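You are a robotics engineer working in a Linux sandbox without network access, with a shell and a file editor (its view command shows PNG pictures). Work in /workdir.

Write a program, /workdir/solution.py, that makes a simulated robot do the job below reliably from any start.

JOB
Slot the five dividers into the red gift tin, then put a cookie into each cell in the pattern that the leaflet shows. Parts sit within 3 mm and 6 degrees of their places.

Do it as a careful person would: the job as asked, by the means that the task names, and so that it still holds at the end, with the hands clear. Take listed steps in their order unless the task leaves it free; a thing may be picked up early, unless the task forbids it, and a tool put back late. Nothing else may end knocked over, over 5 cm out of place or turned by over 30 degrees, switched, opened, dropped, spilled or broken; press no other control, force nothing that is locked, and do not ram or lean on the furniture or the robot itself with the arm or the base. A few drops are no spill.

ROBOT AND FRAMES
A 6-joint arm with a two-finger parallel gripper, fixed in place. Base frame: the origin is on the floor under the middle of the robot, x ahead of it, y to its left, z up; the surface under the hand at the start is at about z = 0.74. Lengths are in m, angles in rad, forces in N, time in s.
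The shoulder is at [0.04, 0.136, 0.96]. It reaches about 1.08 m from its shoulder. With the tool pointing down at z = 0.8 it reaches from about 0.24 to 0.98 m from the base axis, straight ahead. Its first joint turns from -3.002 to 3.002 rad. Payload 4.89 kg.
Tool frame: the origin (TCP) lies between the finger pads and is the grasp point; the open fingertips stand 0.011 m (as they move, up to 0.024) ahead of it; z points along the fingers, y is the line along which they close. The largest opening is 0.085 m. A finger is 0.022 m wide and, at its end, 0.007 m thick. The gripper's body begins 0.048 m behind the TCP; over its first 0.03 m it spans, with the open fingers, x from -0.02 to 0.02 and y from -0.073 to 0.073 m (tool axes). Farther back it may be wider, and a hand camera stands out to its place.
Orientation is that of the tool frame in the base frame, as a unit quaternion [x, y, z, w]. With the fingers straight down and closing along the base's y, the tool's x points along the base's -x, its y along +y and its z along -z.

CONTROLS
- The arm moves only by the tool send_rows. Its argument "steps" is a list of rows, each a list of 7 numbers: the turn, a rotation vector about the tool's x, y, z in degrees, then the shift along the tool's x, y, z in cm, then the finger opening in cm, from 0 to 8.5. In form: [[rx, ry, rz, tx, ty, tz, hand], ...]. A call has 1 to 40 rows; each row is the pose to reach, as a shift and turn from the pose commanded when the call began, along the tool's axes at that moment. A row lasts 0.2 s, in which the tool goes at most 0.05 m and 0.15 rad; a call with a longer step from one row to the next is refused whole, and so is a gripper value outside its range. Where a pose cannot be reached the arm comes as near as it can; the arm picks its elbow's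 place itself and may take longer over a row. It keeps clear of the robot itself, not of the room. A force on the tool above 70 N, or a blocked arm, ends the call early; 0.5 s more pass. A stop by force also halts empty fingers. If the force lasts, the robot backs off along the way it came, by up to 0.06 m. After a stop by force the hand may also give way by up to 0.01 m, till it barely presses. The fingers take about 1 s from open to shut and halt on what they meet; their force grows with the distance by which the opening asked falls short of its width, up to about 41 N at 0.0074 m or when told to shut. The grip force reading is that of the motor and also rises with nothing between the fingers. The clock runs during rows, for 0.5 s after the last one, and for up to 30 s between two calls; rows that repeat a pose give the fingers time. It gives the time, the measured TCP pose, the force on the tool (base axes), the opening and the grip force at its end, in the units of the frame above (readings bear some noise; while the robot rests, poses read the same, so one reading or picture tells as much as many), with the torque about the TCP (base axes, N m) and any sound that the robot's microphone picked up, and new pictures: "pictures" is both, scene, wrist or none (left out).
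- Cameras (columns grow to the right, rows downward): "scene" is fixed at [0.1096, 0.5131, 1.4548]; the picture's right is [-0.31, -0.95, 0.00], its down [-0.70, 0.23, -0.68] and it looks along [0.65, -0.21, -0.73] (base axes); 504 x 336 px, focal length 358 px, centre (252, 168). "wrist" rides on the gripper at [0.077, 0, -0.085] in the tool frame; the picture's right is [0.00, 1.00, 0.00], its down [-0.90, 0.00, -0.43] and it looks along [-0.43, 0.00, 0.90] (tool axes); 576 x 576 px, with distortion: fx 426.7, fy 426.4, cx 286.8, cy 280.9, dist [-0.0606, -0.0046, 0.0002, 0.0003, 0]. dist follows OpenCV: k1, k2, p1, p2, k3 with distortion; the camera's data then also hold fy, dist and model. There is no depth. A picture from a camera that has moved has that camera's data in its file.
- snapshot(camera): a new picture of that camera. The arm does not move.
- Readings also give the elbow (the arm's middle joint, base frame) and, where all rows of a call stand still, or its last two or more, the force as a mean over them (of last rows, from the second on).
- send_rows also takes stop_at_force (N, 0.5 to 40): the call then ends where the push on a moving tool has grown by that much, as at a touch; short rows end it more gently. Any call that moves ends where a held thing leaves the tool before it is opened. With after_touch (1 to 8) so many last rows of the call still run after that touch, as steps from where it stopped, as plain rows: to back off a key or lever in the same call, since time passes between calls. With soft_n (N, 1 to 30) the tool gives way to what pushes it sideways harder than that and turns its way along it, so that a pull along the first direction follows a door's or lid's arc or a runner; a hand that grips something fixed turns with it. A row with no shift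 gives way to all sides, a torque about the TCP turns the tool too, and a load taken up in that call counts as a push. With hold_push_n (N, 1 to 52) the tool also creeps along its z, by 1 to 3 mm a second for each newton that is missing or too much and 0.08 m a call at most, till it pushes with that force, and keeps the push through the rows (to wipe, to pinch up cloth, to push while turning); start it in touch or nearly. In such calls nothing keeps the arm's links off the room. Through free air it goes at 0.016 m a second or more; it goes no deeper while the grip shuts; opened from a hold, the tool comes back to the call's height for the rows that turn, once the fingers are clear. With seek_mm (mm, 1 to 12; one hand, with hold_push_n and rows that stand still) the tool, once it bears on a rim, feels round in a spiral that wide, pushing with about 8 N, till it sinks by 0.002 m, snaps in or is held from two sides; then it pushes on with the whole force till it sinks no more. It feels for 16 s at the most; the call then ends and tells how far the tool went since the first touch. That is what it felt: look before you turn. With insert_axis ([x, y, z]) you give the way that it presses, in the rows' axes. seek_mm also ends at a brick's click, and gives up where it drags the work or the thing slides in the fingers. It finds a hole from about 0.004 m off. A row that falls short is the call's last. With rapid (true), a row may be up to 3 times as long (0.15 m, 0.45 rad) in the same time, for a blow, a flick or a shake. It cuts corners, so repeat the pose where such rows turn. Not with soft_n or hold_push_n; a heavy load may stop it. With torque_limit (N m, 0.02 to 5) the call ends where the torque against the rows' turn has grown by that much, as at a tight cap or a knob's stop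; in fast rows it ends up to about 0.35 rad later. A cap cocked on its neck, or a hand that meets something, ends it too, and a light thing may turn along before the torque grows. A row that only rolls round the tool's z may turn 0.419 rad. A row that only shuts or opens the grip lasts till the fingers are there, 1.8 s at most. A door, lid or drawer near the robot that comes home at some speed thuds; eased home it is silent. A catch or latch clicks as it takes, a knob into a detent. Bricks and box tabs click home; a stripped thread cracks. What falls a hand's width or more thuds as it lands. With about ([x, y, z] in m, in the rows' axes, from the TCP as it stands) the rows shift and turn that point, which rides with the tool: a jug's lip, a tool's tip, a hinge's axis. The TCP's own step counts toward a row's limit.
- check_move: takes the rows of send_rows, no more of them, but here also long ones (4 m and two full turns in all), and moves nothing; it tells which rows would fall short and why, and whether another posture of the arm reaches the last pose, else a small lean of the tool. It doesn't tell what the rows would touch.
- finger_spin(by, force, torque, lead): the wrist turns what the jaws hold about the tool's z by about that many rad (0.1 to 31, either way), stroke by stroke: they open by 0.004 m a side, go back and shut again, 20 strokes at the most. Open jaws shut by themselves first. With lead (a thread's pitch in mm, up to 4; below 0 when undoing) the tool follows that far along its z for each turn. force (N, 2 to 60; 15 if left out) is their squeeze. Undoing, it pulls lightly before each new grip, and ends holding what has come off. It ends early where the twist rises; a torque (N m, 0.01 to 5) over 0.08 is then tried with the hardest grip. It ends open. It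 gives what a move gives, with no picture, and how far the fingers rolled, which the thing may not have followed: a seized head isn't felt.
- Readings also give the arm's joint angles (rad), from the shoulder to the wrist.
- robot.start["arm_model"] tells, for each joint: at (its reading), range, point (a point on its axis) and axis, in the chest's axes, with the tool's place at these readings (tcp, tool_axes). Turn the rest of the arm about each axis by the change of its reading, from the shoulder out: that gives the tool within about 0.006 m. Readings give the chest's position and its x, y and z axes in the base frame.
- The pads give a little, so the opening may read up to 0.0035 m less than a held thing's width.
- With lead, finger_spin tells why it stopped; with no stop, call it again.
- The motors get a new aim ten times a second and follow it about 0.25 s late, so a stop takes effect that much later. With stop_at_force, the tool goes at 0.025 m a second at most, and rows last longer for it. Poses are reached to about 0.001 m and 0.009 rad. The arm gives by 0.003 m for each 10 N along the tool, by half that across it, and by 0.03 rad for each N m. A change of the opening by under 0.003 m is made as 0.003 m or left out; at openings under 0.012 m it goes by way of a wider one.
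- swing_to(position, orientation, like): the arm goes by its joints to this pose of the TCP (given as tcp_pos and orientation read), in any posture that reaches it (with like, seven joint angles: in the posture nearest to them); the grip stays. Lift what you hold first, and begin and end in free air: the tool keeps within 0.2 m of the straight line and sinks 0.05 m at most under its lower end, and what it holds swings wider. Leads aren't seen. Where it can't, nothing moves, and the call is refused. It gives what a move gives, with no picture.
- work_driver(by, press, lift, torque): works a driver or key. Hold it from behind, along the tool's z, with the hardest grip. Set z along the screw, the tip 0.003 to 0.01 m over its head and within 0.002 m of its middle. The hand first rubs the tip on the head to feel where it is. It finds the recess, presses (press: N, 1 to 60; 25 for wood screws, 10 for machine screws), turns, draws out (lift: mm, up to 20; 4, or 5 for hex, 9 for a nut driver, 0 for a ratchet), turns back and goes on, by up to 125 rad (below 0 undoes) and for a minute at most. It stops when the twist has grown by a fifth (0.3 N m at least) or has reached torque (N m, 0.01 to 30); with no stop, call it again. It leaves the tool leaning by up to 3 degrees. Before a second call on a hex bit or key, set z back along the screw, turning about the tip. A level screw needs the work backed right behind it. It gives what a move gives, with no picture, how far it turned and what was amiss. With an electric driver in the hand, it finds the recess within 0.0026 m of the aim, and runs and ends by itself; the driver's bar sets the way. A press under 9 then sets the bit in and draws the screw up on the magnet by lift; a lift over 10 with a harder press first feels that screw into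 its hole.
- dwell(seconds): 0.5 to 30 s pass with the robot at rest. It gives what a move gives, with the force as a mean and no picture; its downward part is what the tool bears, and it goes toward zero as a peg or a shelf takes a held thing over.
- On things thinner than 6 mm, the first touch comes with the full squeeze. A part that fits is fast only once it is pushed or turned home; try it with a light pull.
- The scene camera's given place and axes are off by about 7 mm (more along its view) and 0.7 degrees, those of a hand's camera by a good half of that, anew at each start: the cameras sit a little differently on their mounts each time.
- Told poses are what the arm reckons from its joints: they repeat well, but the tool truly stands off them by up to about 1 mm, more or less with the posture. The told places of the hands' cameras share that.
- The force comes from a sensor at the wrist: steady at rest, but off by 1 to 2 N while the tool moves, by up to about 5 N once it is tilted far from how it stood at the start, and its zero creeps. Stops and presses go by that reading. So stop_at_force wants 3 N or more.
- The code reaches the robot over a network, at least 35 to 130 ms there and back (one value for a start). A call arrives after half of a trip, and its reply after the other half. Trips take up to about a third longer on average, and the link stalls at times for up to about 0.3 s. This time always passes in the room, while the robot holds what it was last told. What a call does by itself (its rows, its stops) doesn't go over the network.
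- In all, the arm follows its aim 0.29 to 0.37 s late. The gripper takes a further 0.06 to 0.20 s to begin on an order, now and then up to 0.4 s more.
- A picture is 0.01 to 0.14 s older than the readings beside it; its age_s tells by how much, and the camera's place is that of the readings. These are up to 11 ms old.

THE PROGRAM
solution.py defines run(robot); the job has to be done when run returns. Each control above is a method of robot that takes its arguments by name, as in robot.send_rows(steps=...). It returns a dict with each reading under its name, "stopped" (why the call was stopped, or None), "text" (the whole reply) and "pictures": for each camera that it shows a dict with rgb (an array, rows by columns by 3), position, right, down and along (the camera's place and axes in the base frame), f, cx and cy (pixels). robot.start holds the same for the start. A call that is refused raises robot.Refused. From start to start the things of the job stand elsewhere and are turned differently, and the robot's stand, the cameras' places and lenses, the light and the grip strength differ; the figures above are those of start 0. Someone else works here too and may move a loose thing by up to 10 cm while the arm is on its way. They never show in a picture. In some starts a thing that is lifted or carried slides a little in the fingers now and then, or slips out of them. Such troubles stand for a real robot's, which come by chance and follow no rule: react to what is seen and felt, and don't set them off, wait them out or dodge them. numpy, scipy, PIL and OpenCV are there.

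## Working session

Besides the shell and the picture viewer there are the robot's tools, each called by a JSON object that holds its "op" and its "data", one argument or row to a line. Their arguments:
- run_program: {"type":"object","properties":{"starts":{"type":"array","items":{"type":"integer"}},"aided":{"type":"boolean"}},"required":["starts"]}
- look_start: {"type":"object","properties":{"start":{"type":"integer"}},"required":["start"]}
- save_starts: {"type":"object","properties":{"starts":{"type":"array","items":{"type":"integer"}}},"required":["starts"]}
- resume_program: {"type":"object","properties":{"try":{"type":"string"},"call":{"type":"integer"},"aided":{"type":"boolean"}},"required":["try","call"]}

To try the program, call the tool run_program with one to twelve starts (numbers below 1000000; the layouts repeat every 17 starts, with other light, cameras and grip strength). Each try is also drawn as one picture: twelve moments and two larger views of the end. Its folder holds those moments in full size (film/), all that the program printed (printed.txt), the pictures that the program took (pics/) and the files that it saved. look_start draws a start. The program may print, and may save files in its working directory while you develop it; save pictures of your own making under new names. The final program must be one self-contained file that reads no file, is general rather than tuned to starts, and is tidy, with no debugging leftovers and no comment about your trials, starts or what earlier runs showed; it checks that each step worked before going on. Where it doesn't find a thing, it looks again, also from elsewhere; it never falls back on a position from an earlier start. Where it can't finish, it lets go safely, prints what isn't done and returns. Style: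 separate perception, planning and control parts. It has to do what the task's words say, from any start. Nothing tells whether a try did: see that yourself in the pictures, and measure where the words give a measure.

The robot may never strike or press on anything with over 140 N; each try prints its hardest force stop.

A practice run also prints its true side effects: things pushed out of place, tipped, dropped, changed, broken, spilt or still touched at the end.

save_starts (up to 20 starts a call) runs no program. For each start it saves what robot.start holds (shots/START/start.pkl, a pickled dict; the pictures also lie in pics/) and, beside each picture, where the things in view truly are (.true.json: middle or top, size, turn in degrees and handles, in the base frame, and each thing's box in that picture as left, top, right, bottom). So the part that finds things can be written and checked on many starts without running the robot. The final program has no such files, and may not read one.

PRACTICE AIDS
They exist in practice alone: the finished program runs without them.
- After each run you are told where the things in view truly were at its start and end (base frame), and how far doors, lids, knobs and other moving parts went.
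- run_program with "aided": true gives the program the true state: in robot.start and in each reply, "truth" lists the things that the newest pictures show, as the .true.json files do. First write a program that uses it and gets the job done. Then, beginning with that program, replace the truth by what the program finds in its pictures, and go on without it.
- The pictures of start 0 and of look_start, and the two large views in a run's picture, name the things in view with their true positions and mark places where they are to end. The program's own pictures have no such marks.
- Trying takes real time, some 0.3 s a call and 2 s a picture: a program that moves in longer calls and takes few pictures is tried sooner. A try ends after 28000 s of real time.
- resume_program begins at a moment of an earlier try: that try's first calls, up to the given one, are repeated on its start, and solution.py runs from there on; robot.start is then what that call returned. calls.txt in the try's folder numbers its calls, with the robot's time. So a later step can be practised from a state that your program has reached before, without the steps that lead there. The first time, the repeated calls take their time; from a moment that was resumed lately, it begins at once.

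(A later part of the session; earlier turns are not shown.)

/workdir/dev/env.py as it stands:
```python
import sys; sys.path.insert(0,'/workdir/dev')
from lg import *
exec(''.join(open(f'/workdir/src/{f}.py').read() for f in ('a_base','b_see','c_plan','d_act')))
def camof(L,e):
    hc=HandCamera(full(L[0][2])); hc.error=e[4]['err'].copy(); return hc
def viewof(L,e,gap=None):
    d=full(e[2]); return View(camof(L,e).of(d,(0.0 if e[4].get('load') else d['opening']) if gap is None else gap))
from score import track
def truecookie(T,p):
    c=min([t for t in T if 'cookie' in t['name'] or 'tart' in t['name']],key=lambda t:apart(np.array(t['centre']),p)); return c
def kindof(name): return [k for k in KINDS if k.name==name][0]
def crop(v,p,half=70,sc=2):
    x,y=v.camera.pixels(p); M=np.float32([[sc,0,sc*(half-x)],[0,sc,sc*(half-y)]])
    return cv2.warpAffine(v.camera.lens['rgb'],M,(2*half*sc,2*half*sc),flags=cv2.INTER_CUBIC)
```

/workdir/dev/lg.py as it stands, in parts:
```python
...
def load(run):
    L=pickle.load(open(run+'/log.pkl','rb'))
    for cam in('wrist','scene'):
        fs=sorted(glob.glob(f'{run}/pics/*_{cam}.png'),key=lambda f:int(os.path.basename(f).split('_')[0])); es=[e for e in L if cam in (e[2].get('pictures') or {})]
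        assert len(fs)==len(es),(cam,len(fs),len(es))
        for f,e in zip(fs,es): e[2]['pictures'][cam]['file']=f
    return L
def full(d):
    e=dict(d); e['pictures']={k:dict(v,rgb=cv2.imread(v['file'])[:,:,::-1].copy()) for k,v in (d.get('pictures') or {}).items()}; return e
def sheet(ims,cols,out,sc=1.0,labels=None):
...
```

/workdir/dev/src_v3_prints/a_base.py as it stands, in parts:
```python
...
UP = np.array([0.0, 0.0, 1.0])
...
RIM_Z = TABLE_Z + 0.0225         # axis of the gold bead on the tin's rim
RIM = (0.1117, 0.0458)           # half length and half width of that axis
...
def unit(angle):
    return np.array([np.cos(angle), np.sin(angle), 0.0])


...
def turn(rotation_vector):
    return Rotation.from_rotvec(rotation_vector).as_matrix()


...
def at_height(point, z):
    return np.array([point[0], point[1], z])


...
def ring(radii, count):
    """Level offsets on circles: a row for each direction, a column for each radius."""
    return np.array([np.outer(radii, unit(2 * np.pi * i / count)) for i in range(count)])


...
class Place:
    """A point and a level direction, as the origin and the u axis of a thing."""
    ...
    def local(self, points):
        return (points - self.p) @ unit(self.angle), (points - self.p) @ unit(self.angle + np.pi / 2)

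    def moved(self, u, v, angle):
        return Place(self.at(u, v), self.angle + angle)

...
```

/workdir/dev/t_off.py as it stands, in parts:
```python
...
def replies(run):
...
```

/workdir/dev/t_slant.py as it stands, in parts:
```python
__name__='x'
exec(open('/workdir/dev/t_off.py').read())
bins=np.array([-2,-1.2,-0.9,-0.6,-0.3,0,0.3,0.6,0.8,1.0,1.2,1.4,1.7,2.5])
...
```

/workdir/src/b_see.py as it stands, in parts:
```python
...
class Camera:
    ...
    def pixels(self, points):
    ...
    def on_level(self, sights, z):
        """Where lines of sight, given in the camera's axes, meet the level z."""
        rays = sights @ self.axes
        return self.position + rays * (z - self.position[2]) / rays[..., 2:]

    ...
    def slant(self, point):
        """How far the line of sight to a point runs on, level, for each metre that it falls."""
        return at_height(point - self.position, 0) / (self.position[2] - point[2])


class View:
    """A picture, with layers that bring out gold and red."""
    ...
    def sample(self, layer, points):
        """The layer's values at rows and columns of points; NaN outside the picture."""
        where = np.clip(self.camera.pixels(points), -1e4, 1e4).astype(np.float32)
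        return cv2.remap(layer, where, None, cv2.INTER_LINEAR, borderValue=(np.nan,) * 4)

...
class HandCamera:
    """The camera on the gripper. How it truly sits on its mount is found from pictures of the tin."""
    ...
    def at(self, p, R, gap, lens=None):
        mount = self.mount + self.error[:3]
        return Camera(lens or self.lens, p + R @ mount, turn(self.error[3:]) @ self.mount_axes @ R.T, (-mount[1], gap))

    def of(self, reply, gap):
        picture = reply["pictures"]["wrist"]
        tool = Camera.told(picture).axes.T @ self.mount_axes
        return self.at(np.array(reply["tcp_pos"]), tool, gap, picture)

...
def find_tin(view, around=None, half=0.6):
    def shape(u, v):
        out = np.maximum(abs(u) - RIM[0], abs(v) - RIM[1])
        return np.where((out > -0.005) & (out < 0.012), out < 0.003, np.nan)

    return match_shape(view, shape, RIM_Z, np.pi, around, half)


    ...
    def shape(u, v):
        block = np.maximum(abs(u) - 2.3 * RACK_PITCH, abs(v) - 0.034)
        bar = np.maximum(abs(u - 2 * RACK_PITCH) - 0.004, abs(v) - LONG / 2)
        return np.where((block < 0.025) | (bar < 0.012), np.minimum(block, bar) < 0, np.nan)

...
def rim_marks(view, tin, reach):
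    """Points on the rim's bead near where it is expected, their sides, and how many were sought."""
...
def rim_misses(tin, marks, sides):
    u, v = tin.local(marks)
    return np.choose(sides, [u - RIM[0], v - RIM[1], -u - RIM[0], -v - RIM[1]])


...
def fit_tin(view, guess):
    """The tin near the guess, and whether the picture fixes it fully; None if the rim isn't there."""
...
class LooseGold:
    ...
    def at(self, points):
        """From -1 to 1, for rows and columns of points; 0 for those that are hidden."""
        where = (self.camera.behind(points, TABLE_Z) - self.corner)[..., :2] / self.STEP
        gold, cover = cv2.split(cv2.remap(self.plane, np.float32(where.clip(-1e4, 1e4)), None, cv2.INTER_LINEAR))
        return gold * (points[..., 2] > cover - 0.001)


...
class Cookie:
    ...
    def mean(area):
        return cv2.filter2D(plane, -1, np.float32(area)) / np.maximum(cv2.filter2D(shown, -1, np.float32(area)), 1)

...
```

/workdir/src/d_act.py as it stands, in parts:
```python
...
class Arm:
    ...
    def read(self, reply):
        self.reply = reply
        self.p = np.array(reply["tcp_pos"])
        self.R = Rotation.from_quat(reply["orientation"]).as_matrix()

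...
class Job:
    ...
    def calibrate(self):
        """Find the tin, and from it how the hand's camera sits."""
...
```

```bash
cd /workdir && python3 - <<'E'
__name__='x'
exec(open('/workdir/dev/t_off.py').read())
run='runs/040_start104'
R=replies(run); hc=HandCamera(R[0]); tin=next(filter(None,(find_tin(View(hc.of(r,0.085)),None,0.25) for r in R[3:6]))); tin=hc.calibrate(R[1:6],tin)
v=View(hc.of(R[32],0.085)); tin,_=fit_tin(v,tin); m,s,_=rim_marks(v,tin,0.004)
outw=ring([1.0],4)[s,0]@turn(-tin.angle*UP); sight=m-v.camera.position; sl=(sight*outw).sum(1)/-sight[:,2]; good=abs(sl)<0.6
x=least_squares(lambda x:1000*rim_misses(tin.moved(*x),m[good],s[good]),np.zeros(3),loss='soft_l1',f_scale=0.3,x_scale=0.001).x; tin=tin.moved(*x)
ims=[]
for n,side in ((32,0),(32,2),(37,0),(40,0)):
    v=View(hc.of(R[n],0.085)); sg=1 if side==0 else -1; p=tin.at(sg*RIM[0],0.02)
    sh=np.arange(-8,8.1,0.5)*0.001; pts=tin.at(sg*(RIM[0]+sh[None,:]),np.linspace(0.012,0.03,10)[:,None])
    print(n,side,'slant %.2f'%(v.camera.slant(p)@unit(tin.angle)*sg)); print(' '.join('%3.0f'%(100*g) for g in v.sample(v.gold,pts).mean(0))); print(' '.join('%3.0f'%(g) for g in v.sample(v.rgb,pts).mean(0)[:,1]))
    im=crop(v,p,25,10); cv2.circle(im,(250,250),3,(0,0,255),-1); ims.append(im)
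print(' '.join('%3.0f'%(10000*g) for g in sh))
sheet(ims,4,'v/a.png',0.6)
E
```

```text
32 0 slant 1.22
 12  12  12  12  13  13  13  13  13  14  14  17  23  30  40  49  56  53  46  38  37  41  47  52  50  43  35  28  22  18  15  14  13
 36  36  37  37  37  38  39  40  41  42  43  43  45  48  60  73  88 115 166 225 226 201 161 144 141 149 140 127 111 109 109 110 111
32 2 slant 0.16
 22  23  24  25  25  25  27  25  25  24  21  21  24  39  48  59  66  67  49  28  29  29  15   9   9   9   9   9   8   8   9   9   9
 34  30  27  25  24  23  16  17  18  24  40  43  47  60 125 139 122 118 165 242 206 153 146 146 147 149 152 155 156 157 158 161 161
37 0 slant 0.95
 12  13  13  13  14  15  15  16  18  19  21  24  31  39  49  53  49  42  37  39  50  56  54  46  37  27  20  15  13  12  12  12  12
 35  36  36  36  37  38  39  40  41  43  45  48  51  58  76  96 129 178 228 233 172 142 137 137 122 110 104 104 105 107 109 110 111
40 0 slant 1.13
 23  23  23  23  23  23  24  24  24  26  28  34  41  47  52  55  59  62  57  53  49  50  54  50  45  38  30  24  19  15  13  12  12
 22  22  22  23  24  24  24  24  25  25  25  25  28  38  54  75  84  95 121 148 179 162 131 132 134 136 130 118 115 113 114 116 117
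-80 -75 -70 -65 -60 -55 -50 -45 -40 -35 -30 -25 -20 -15 -10  -5   0   5  10  15  20  25  30  35  40  45  50  55  60  65  70  75  80
```

View /workdir/v/a.png

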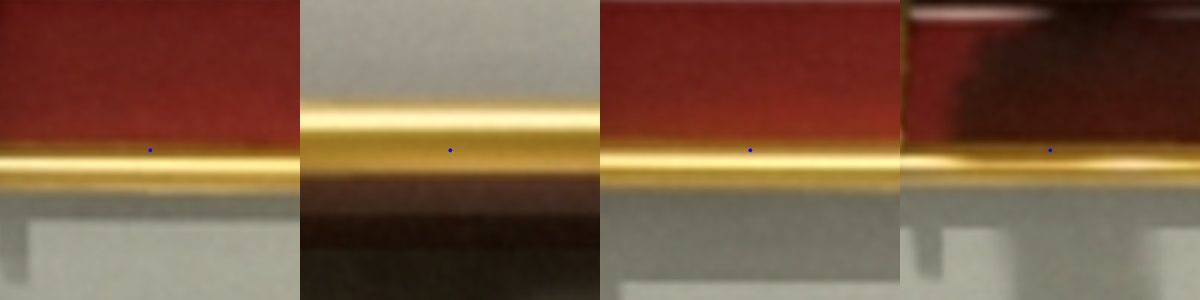

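```bash
cd /workdir && cat > dev/t_slant2.py <<'E'
exec(open('/workdir/dev/env.py').read())
import pickle
rows=[]
for ri,run in enumerate([r for p in sys.argv[1:] for r in sorted(glob.glob(f'runs/{p}*'))]):
    L=load(run); hc=HandCamera(full(L[0][2]))
    for n,e in enumerate(L):
        if not('wrist' in (e[2].get('pictures') or {}) and e[4].get('tin')): continue
        tt=[t for t in e[2].get('truth',[]) if t['name']=='gift tin']
        if not tt: continue
        hc.error=e[4]['err']; d=full(e[2]); v=View(hc.of(d,0.0 if e[4].get('load') else d['opening'])); tin,fixed=fit_tin(v,Place(*e[4]['tin']))
        if tin is None: continue
        true=Place(at_height(tt[0]['centre'],RIM_Z),tin.angle); m,s,_=rim_marks(v,tin,0.004)
        if len(m)==0: continue
        outw=ring([1.0],4)[s,0]@turn(-tin.angle*UP); sight=m-v.camera.position; sl=(sight*outw).sum(1)/-sight[:,2]; px=v.camera.pixels(m); r=1000*rim_misses(true,m,s)
        for side in range(4):
            k=s==side
            if k.sum()>10: rows.append((ri,n,side,np.median(sl[k]),np.median(r[k]),*np.median(px[k],0),(outw[k][0]@v.camera.axes[1])/np.hypot(*v.camera.axes[1][:2]),v.camera.position[2]-RIM_Z,e[4]['nd']))
pickle.dump(np.array(rows),open('v/slant.pkl','wb'))
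E
python3 dev/t_slant2.py 029 038 039 034 035 036 2>&1 | tail -3; cat > dev/t_slant3.py <<'E'
import pickle,numpy as np
R=pickle.load(open('/workdir/v/slant.pkl','rb')); print(R.shape)
bins=np.array([-2,-1.2,-0.9,-0.6,-0.3,0,0.3,0.6,0.8,1.0,1.2,1.4,1.7,2.5]); print('            ',' '.join('%6.1f'%b for b in bins[:-1]))
for name,sel in (('ends',R[:,2]%2==0),('long',R[:,2]%2==1)):
  for nm,s2 in (('out=up  ',R[:,7]<-0.6),('out=side',abs(R[:,7])<=0.6),('out=down',R[:,7]>0.6)):
    r=R[sel&s2]; d=np.digitize(r[:,3],bins)
    print(name,nm,' '.join('%6.1f'%np.mean([np.median(r[(d==i)&(r[:,0]==k),4]) for k in set(r[d==i,0])]) if (d==i).sum()>4 else '     .' for i in range(1,len(bins))))
E
python3 dev/t_slant3.py
```

```text
                                               ~~~~~^^^^^^^^^^^^^^^^^^^^^^^^^^^^^^^^^^^^^^^^^^^^^
  File "<string>", line 319, in of
KeyError: 'tcp_pos'Traceback (most recent call last):
  File "/workdir/dev/t_slant3.py", line 2, in <module>
    R=pickle.load(open('/workdir/v/slant.pkl','rb')); print(R.shape)
                  ~~~~^^^^^^^^^^^^^^^^^^^^^^^^^^^^^
FileNotFoundError: [Errno 2] No such file or directory: '/workdir/v/slant.pkl'
```

```bash
cd /workdir && sed -i "s/and e\[4\].get('tin')): continue/and e[4].get('tin') and 'tcp_pos' in e[2]): continue/" dev/t_slant2.py && python3 dev/t_slant2.py 029 038 039 034 035 036 2>&1 | tail -3; python3 dev/t_slant3.py
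```

```text
(2662, 10)
               -2.0   -1.2   -0.9   -0.6   -0.3    0.0    0.3    0.6    0.8    1.0    1.2    1.4    1.7
ends out=up        .      .   -1.3   -0.9    0.1   -0.1    0.1      .      .      .      .      .      .
ends out=side      .      .   -0.4   -0.2   -0.5   -0.2    0.2    0.4    0.6      .      .      .      .
ends out=down      .      .      .      .   -0.3   -0.6    0.1    0.6    0.6    0.7    0.6    1.3      .
long out=up        .   -1.8   -1.4   -0.5    0.0   -0.3    0.1      .      .      .      .      .      .
long out=side      .      .   -1.9   -1.8   -0.3   -0.1    0.1    0.8      .      .      .      .      .
long out=down      .      .      .   -1.2   -1.1   -0.6   -0.1   -0.0    0.2    0.7      .      .      .
```

```bash
cd /workdir && cat > dev/t_joint0.py <<'E'
exec(open('/workdir/dev/env.py').read())
import pickle
from multiprocessing import Pool
def one(run):
    L=load(run); hc=HandCamera(full(L[0][2])); err=[e[4]['err'] for e in L if e[4]][-1]; out=[]; tin0=[e[4]['tin'] for e in L if e[4] and e[4].get('tin')][0]
    for n,e in enumerate(L):
        if not(n and 'wrist' in (e[2].get('pictures') or {}) and 'tcp_pos' in e[2]): continue
        tt=[t for t in e[2].get('truth',[]) if t['name']=='gift tin']
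        if not tt: continue
        hc.error=err.copy(); d=full(e[2]); v=View(hc.of(d,0.0 if e[4].get('load') else d['opening'])); tin,fixed=fit_tin(v,Place(*(e[4]['tin'] or tin0)))
        if tin is None: continue
        m,s,_=rim_marks(v,tin,0.003)
        if len(m)<30: continue
        sights=(m-v.camera.position)@v.camera.axes.T; sights/=sights[:,2:]
        outw=ring([1.0],4)[s,0]@turn(-tin.angle*UP); sight=m-v.camera.position; sl=(sight*outw).sum(1)/-sight[:,2]
        f=lambda t,cam,sg=sights:1000*rim_misses(t,cam.on_level(sg,RIM_Z),s); r=f(tin,v.camera); J=[]
        for k in range(6):
            hc.error=err+0.001*np.eye(6)[k]; J.append(f(tin,hc.of(d,0))-r)
        T=[f(tin.moved(*(0.001*np.eye(3)[k])),v.camera)-r for k in range(3)]
        r2=(sights[:,:2]**2).sum(1,keepdims=True); Lz=[f(tin,v.camera,np.c_[sights[:,:2]*(1+0.001*w),np.ones(len(s))])-r for w in (1,r2)]
        out.append(dict(n=n,call=e[3],r=r,J=np.array(J).T,T=np.array(T).T,lens=np.array(Lz).T,s=s,sl=sl,sights=sights,true=1000*np.array(tin.local(np.array(tt[0]['centre']))),nd=e[4]['nd'],h=v.camera.position[2]-RIM_Z,dist=np.linalg.norm(sight,axis=1)))
    return run,err,out
if __name__=='__main__':
    with Pool(4) as p: pickle.dump(p.map(one,[r for q in sys.argv[1:] for r in sorted(glob.glob(f'runs/{q}*'))]),open('v/joint.pkl','wb'))
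E
nproc; python3 dev/t_joint0.py 029 038 039 035 036 2>&1 | tail -3
cat > dev/t_joint.py <<'E'
import pickle,numpy as np,sys
np.set_printoptions(precision=2,suppress=True,linewidth=200)
D=pickle.load(open('/workdir/v/joint.pkl','rb'))
knots=np.array([-1.0,-0.6,-0.3,0,0.3,0.6,0.9,1.2,1.6])
def hat(s): return np.array([np.interp(s,knots,np.eye(len(knots))[k]) for k in range(len(knots))]).T
def solve(feat,names,truthw=1/0.6):
    G=feat(D[0][2][0]).shape[1]; N=G+6*len(D); x=np.zeros(N)
    for run,err,P in D:
        for p in P: p['w']=1/np.sqrt(1+(p['r']/0.8)**2)
    for it in range(5):
        H=np.zeros((N,N)); g=np.zeros(N); res=[]
        for i,(run,err,P) in enumerate(D):
            idx=np.r_[0:G,G+6*i:G+6*i+6]
            for p in P:
                A=np.c_[-feat(p),p['J']]; r=p['r']; T=p['T']; cnt=np.bincount(p['s'],minlength=4)[p['s']]; w=p['w']/0.15/np.sqrt(np.maximum(cnt,10))
                A=np.vstack([A*w[:,None],np.zeros((3,A.shape[1]))]); T=np.vstack([T*w[:,None],np.diag([truthw,truthw,0.05])]); r=np.r_[r*w,-truthw*p['true'],0]
                Pm=np.linalg.pinv(T); A2=A-T@(Pm@A); r2=r-T@(Pm@r)
                H[np.ix_(idx,idx)]+=A2.T@A2; g[idx]+=A2.T@r2
                e=(r2+A2@x[idx])[:-3]/w; p['e']=e; p['w']=1/np.sqrt(1+(e/0.3)**2); res.append(e)
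            k=idx[G:]; pr=np.array([1/4.]*3+[1/7.]*3)**2; H[k,k]+=pr; g[k]+=pr*err*1000
        H[np.arange(G),np.arange(G)]+=0.01; x=-np.linalg.solve(H,g)
    e=np.concatenate(res); print(names,'mad %.3f p90 %.3f'%(np.median(abs(e)),np.percentile(abs(e),90)),'\n  G',x[:G],'\n  mount change mean',x[G:].reshape(-1,6).mean(0),'sd',x[G:].reshape(-1,6).std(0),'\n  total mean',(x[G:].reshape(-1,6)+1000*np.array([d[1] for d in D])).mean(0))
    return x
end=lambda p:(p['s']%2==0)*1.0
if __name__=='__main__':
  print(knots)
  solve(lambda p:np.zeros((len(p['r']),1)),'none')
  solve(lambda p:np.c_[end(p),1-end(p)],'sizes')
  solve(lambda p:np.c_[end(p),1-end(p),p['sl']],'sizes+z')
  solve(lambda p:np.c_[end(p),1-end(p),p['sl'],-p['lens']],'sizes+z+lens')
  solve(lambda p:np.c_[hat(p['sl']),end(p)],'knots+end')
  solve(lambda p:np.c_[hat(p['sl']),end(p),-p['lens']],'knots+end+lens')
E
python3 dev/t_joint.py
```

```text
2
[-1.  -0.6 -0.3  0.   0.3  0.6  0.9  1.2  1.6]
none mad 0.127 p90 0.510 
  G [-0.] 
  mount change mean [-0.35  0.24  0.01 -2.08  1.29 -0.4 ] sd [0.97 0.79 0.46 3.65 2.73 3.46] 
  total mean [ 1.07 -0.56 -1.7  -2.02 -0.4   1.09]
sizes mad 0.098 p90 0.375 
  G [-0.46 -0.47] 
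  mount change mean [-0.78  0.26  1.37 -1.54  1.32 -0.49] sd [0.92 0.82 0.52 3.59 2.76 3.43] 
  total mean [ 0.64 -0.54 -0.34 -1.48 -0.37  1.  ]
sizes+z mad 0.098 p90 0.375 
  G [-0.46 -0.47 -0.04] 
  mount change mean [-0.78  0.26  1.4  -1.53  1.32 -0.48] sd [0.92 0.82 0.52 3.59 2.76 3.43] 
  total mean [ 0.64 -0.54 -0.3  -1.47 -0.37  1.01]
sizes+z+lens mad 0.096 p90 0.370 
  G [-0.37 -0.46  0.06  3.52 -0.27] 
  mount change mean [-1.16  0.25  1.76 -2.24  1.28 -0.52] sd [0.88 0.82 0.5  3.43 2.75 3.43] 
  total mean [ 0.25 -0.55  0.05 -2.18 -0.41  0.97]
knots+end mad 0.094 p90 0.366 
  G [ 0.05 -0.42 -0.25 -0.6  -0.49 -0.46 -0.43 -0.6  -0.36  0.  ] 
  mount change mean [-0.74  0.23  1.46 -1.25  1.24 -0.46] sd [0.93 0.81 0.53 3.62 2.72 3.44] 
  total mean [ 0.68 -0.56 -0.24 -1.19 -0.45  1.03]
knots+end+lens mad 0.093 p90 0.365 
  G [-0.05 -0.47 -0.28 -0.58 -0.45 -0.4  -0.34 -0.52 -0.11  0.06  2.96  0.52] 
  mount change mean [-1.08  0.22  1.8  -1.87  1.2  -0.47] sd [0.9  0.81 0.51 3.46 2.71 3.44] 
  total mean [ 0.33 -0.57  0.09 -1.81 -0.49  1.02]
```

```bash
cd /workdir && ls && ls dev && cat build.sh && wc -l src/*.py && cat src/a_base.py
```

```text
__pycache__
build.sh
dev
pics
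runs
shots
solution.py
src
start0
v
base.py
calls.py
chk.py
ctl0.py
drops.py
dropstat.py
ed.py
env.py
ev.py
events.py
exp1.py
exp_drop.py
exp_nudge.py
fall.py
fallc.py
incell.py
judge.py
lg.py
mkexp.sh
mkfall.sh
mknudge.py
mont.py
oracle.py
p0.py
per0.py
per1.py
per2.py
per3.py
per4.py
proto.py
rec.py
score.py
seq.py
src_v1
src_v2
src_v3_prints
t_all.py
t_bias.py
t_cell.py
t_empty.py
t_joint.py
t_joint0.py
t_loose.py
t_off.py
t_probe.py
t_reach.py
t_regrip.py
t_slant.py
t_slant2.py
t_slant3.py
unaided.txt
#!/bin/sh
cd /workdir
cat src/a_base.py src/b_see.py src/c_plan.py src/d_act.py > solution.py
[ "$1" = dev ] && cat dev/rec.py >> solution.py
python3 -m py_compile solution.py
  216 src/a_base.py
  513 src/b_see.py
  380 src/c_plan.py
  526 src/d_act.py
 1635 total
"""Slot five dividers into the gift tin, then fill its ten cells as the leaflet shows."""
from dataclasses import dataclass, replace
from itertools import product

import cv2
import numpy as np
from scipy.ndimage import gaussian_filter1d
from scipy.optimize import least_squares
from scipy.spatial.transform import Rotation

# ======================================================================================
# The parts, and geometry (metres, radians, newtons; base frame)
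# ======================================================================================

UP = np.array([0.0, 0.0, 1.0])
TABLE_Z = 0.74
FLOOR_Z = TABLE_Z + 0.004        # inside of the tin and of the tray
RIM_Z = TABLE_Z + 0.0225         # axis of the gold bead on the tin's rim
RIM = (0.1117, 0.0458)           # half length and half width of that axis
BEAD = 0.0015                    # its radius
DIVIDER_HEIGHT, DIVIDER_THICKNESS, CHAMFER = 0.030, 0.003, 0.002
LONG, SHORT = 0.218, 0.086       # lengths of the dividers
GRID_Z = FLOOR_Z + DIVIDER_HEIGHT            # top of a divider in the tin
SLOT_Z = TABLE_Z + 0.006                     # bottom of a slot in the rack
RACK_Z = SLOT_Z + DIVIDER_HEIGHT             # top of a divider in the rack
RACK_PITCH, SLOT_DEPTH = 0.034, 0.010
RACK = (0.080, 0.034, 0.016)     # half length, half width and height
CELL_PITCH, ROW_OFFSET = 0.044, 0.0224
CELL_HALF = (CELL_PITCH - DIVIDER_THICKNESS) / 2
COOKIE_RADIUS = 0.0145
PANEL_Z = TABLE_Z + 0.056        # middle of the leaflet's picture "from above"
LEAFLET_SPAN = (-0.39, 0.09)     # the leaflet's left and right edge, from there
LEAFLET_LEAN = np.radians(25)

# The middles of the cells in the tin's axes: the leaflet's upper row, then its lower row.
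CELLS = [(column * CELL_PITCH, row * ROW_OFFSET) for row in (1, -1) for column in range(-2, 3)]


@dataclass(frozen=True)
class Divider:
    name: str
    length: float
    in_rack: float       # place along the rack
    in_tin: float        # place along the tin
    turn: float          # angle to the tin
    notches: tuple       # their places along it
    notched: int         # 1 if they are in its top edge, -1 if in its bottom edge


CROSSINGS = tuple((i - 1.5) * CELL_PITCH for i in range(4))
DIVIDERS = [Divider("long divider", LONG, 2 * RACK_PITCH, 0.0, 0.0, CROSSINGS, 1)] + [
    Divider(f"short divider {i + 1}", SHORT, (i - 2) * RACK_PITCH, CROSSINGS[i], np.pi / 2, (0.0,), -1)
    for i in range(4)]


@dataclass(frozen=True)
class Mark:
    """What stands out on a cookie from above: all that lies within a radius of the spine."""
    height: float
    radius: float
    contrast: tuple      # how it differs from what is round it: brighter, redder, yellower
    spine: tuple = ((0.0, 0.0),)


@dataclass(frozen=True)
class Kind:
    name: str
    height: float
    waist: float         # height at which its outline is seen
    real: tuple          # its tint against the grey tray or table
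    printed: tuple       # its tint against the leaflet's paper
    mark: Mark


CASHEW = tuple((0.0006 + 0.007 * np.cos(a), -0.003 + 0.007 * np.sin(a)) for a in np.linspace(0.2, 2.94, 9))
KINDS = [Kind("snow cookie", 0.020, 0.0097, (0.40, 0.00, -0.03), (-0.20, 0.02, 0.05),
              Mark(0.012, COOKIE_RADIUS, (0.7, -0.35, -0.7))),
         Kind("strawberry cookie", 0.016, 0.0095, (0.20, 0.34, -0.07), (-0.64, 0.36, 0.03),
              Mark(0.0165, 0.007, (0.0, 1.5, 0.0))),
         Kind("chocolate cashew cookie", 0.019, 0.0077, (-0.50, 0.20, 0.11), (-0.77, 0.11, 0.20),
              Mark(0.017, 0.0033, (0.6, 0.0, 0.3), CASHEW)),
         Kind("pandan cookie", 0.016, 0.0070, (0.00, -0.23, 0.60), (-0.74, -0.13, 0.42),
              Mark(0.016, 0.0035, (-0.3, 1.0, -1.0))),
         Kind("pineapple tart", 0.022, 0.0130, (0.15, 0.33, 0.85), (-0.55, 0.31, 0.48),
              Mark(0.022, 0.002, (-1.0, 0.0, 0.0)))]


def unit(angle):
    return np.array([np.cos(angle), np.sin(angle), 0.0])


def wrap(angle, period=2 * np.pi):
    return (angle + period / 2) % period - period / 2


def turn(rotation_vector):
    return Rotation.from_rotvec(rotation_vector).as_matrix()


def turn_of(matrix):
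    return Rotation.from_matrix(matrix).as_rotvec()


def at_height(point, z):
    return np.array([point[0], point[1], z])


def apart(a, b):
    """The level distance between two points."""
    return np.hypot(*(a - b)[:2])


def inward(point):
    """The level direction from this point toward the robot."""
    return -at_height(point, 0) / apart(point, 0)


def ring(radii, count):
    """Level offsets on circles: a row for each direction, a column for each radius."""
    return np.array([np.outer(radii, unit(2 * np.pi * i / count)) for i in range(count)])


@dataclass(frozen=True, eq=False)
class Place:
    """A point and a level direction, as the origin and the u axis of a thing."""
    p: np.ndarray
    angle: float

    def at(self, u, v=0.0):
        return (self.p + np.multiply.outer(u, unit(self.angle))
                + np.multiply.outer(v, unit(self.angle + np.pi / 2)))

    def local(self, points):
        return (points - self.p) @ unit(self.angle), (points - self.p) @ unit(self.angle + np.pi / 2)

    def moved(self, u, v, angle):
        return Place(self.at(u, v), self.angle + angle)

    def grid(self, half, step):
        """Points of a level square round the place: columns run along u, rows along v."""
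        line = np.arange(-round(half / step), round(half / step) + 1) * step
        return self.at(line[None, :], line[:, None])


@dataclass(frozen=True, eq=False)
class Pose:
    """A tool pose: the tool's x points along the heading, then it leans about its y and cants about its x."""
    p: np.ndarray
    heading: float
    lean: float = 0.0
    cant: float = 0.0

    @classmethod
    def of(cls, p, R):
        x, y, z = R.T
        return cls(p, np.arctan2(x[1], x[0]), np.arcsin(np.clip(x[2], -1, 1)), np.arctan2(-y[2], -z[2]))

    @property
    def R(self):
        x, c, s = unit(self.heading), np.cos(self.lean), np.sin(self.lean)
        leaning = np.column_stack([c * x + s * UP, unit(self.heading - np.pi / 2), s * x - c * UP])
        return leaning @ turn([self.cant, 0, 0]) if self.cant else leaning

    def shifted(self, shift):
        return replace(self, p=self.p + shift)

    def raised(self, height):
        return self.shifted(height * UP)

    def backed(self, distance):
        return self.shifted(-distance * self.R[:, 2])


@dataclass(frozen=True, eq=False)
class Block:
    """A box: its middle, its axes as columns, and half its size along them."""
    p: np.ndarray
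    R: np.ndarray
    half: np.ndarray

    @classmethod
    def under(cls, place, half_u, half_v, height):
        """The upright block whose top has its middle at this place."""
        return cls(place.p - height / 2 * UP, turn(place.angle * UP), np.array([half_u, half_v, height / 2]))

    @classmethod
    def of(cls, divider, edge):
        """The upright divider with this top edge. Its axes run along it, through it and to its top."""
        return cls.under(edge, divider.length / 2, DIVIDER_THICKNESS / 2, DIVIDER_HEIGHT)

    def turned(self, rotation_vector):
        """The block, turned about its own axes."""
        return replace(self, R=self.R @ turn(rotation_vector))

    def resting_on(self, z):
        return replace(self, p=at_height(self.p, z + abs(self.R[2]) @ self.half))

    def points(self, step):
        lines = [np.linspace(-half, half, int(2 * half / step) + 2) for half in self.half]
        return self.p + np.stack(np.meshgrid(*lines), -1).reshape(-1, 3) @ self.R.T

    def distance(self, points):
        return (abs((points - self.p) @ self.R) - self.half).max(-1)

    def met_at(self, origin, points, margin):
        """The heights at which lines from the origin down through the points enter the block; 0 if they miss."""
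        start, rays = (origin - self.p) @ self.R, (points - origin) @ self.R + 1e-12
        middle, reach = -start / rays, (self.half + margin) / abs(rays)
        enters, leaves = (middle - reach).max(-1), (middle + reach).min(-1)
        return np.where(enters < leaves, origin[2] + enters * (points[..., 2] - origin[2]), 0.0)


class Setback(Exception):
    """A step did not work; it may be tried again."""
```

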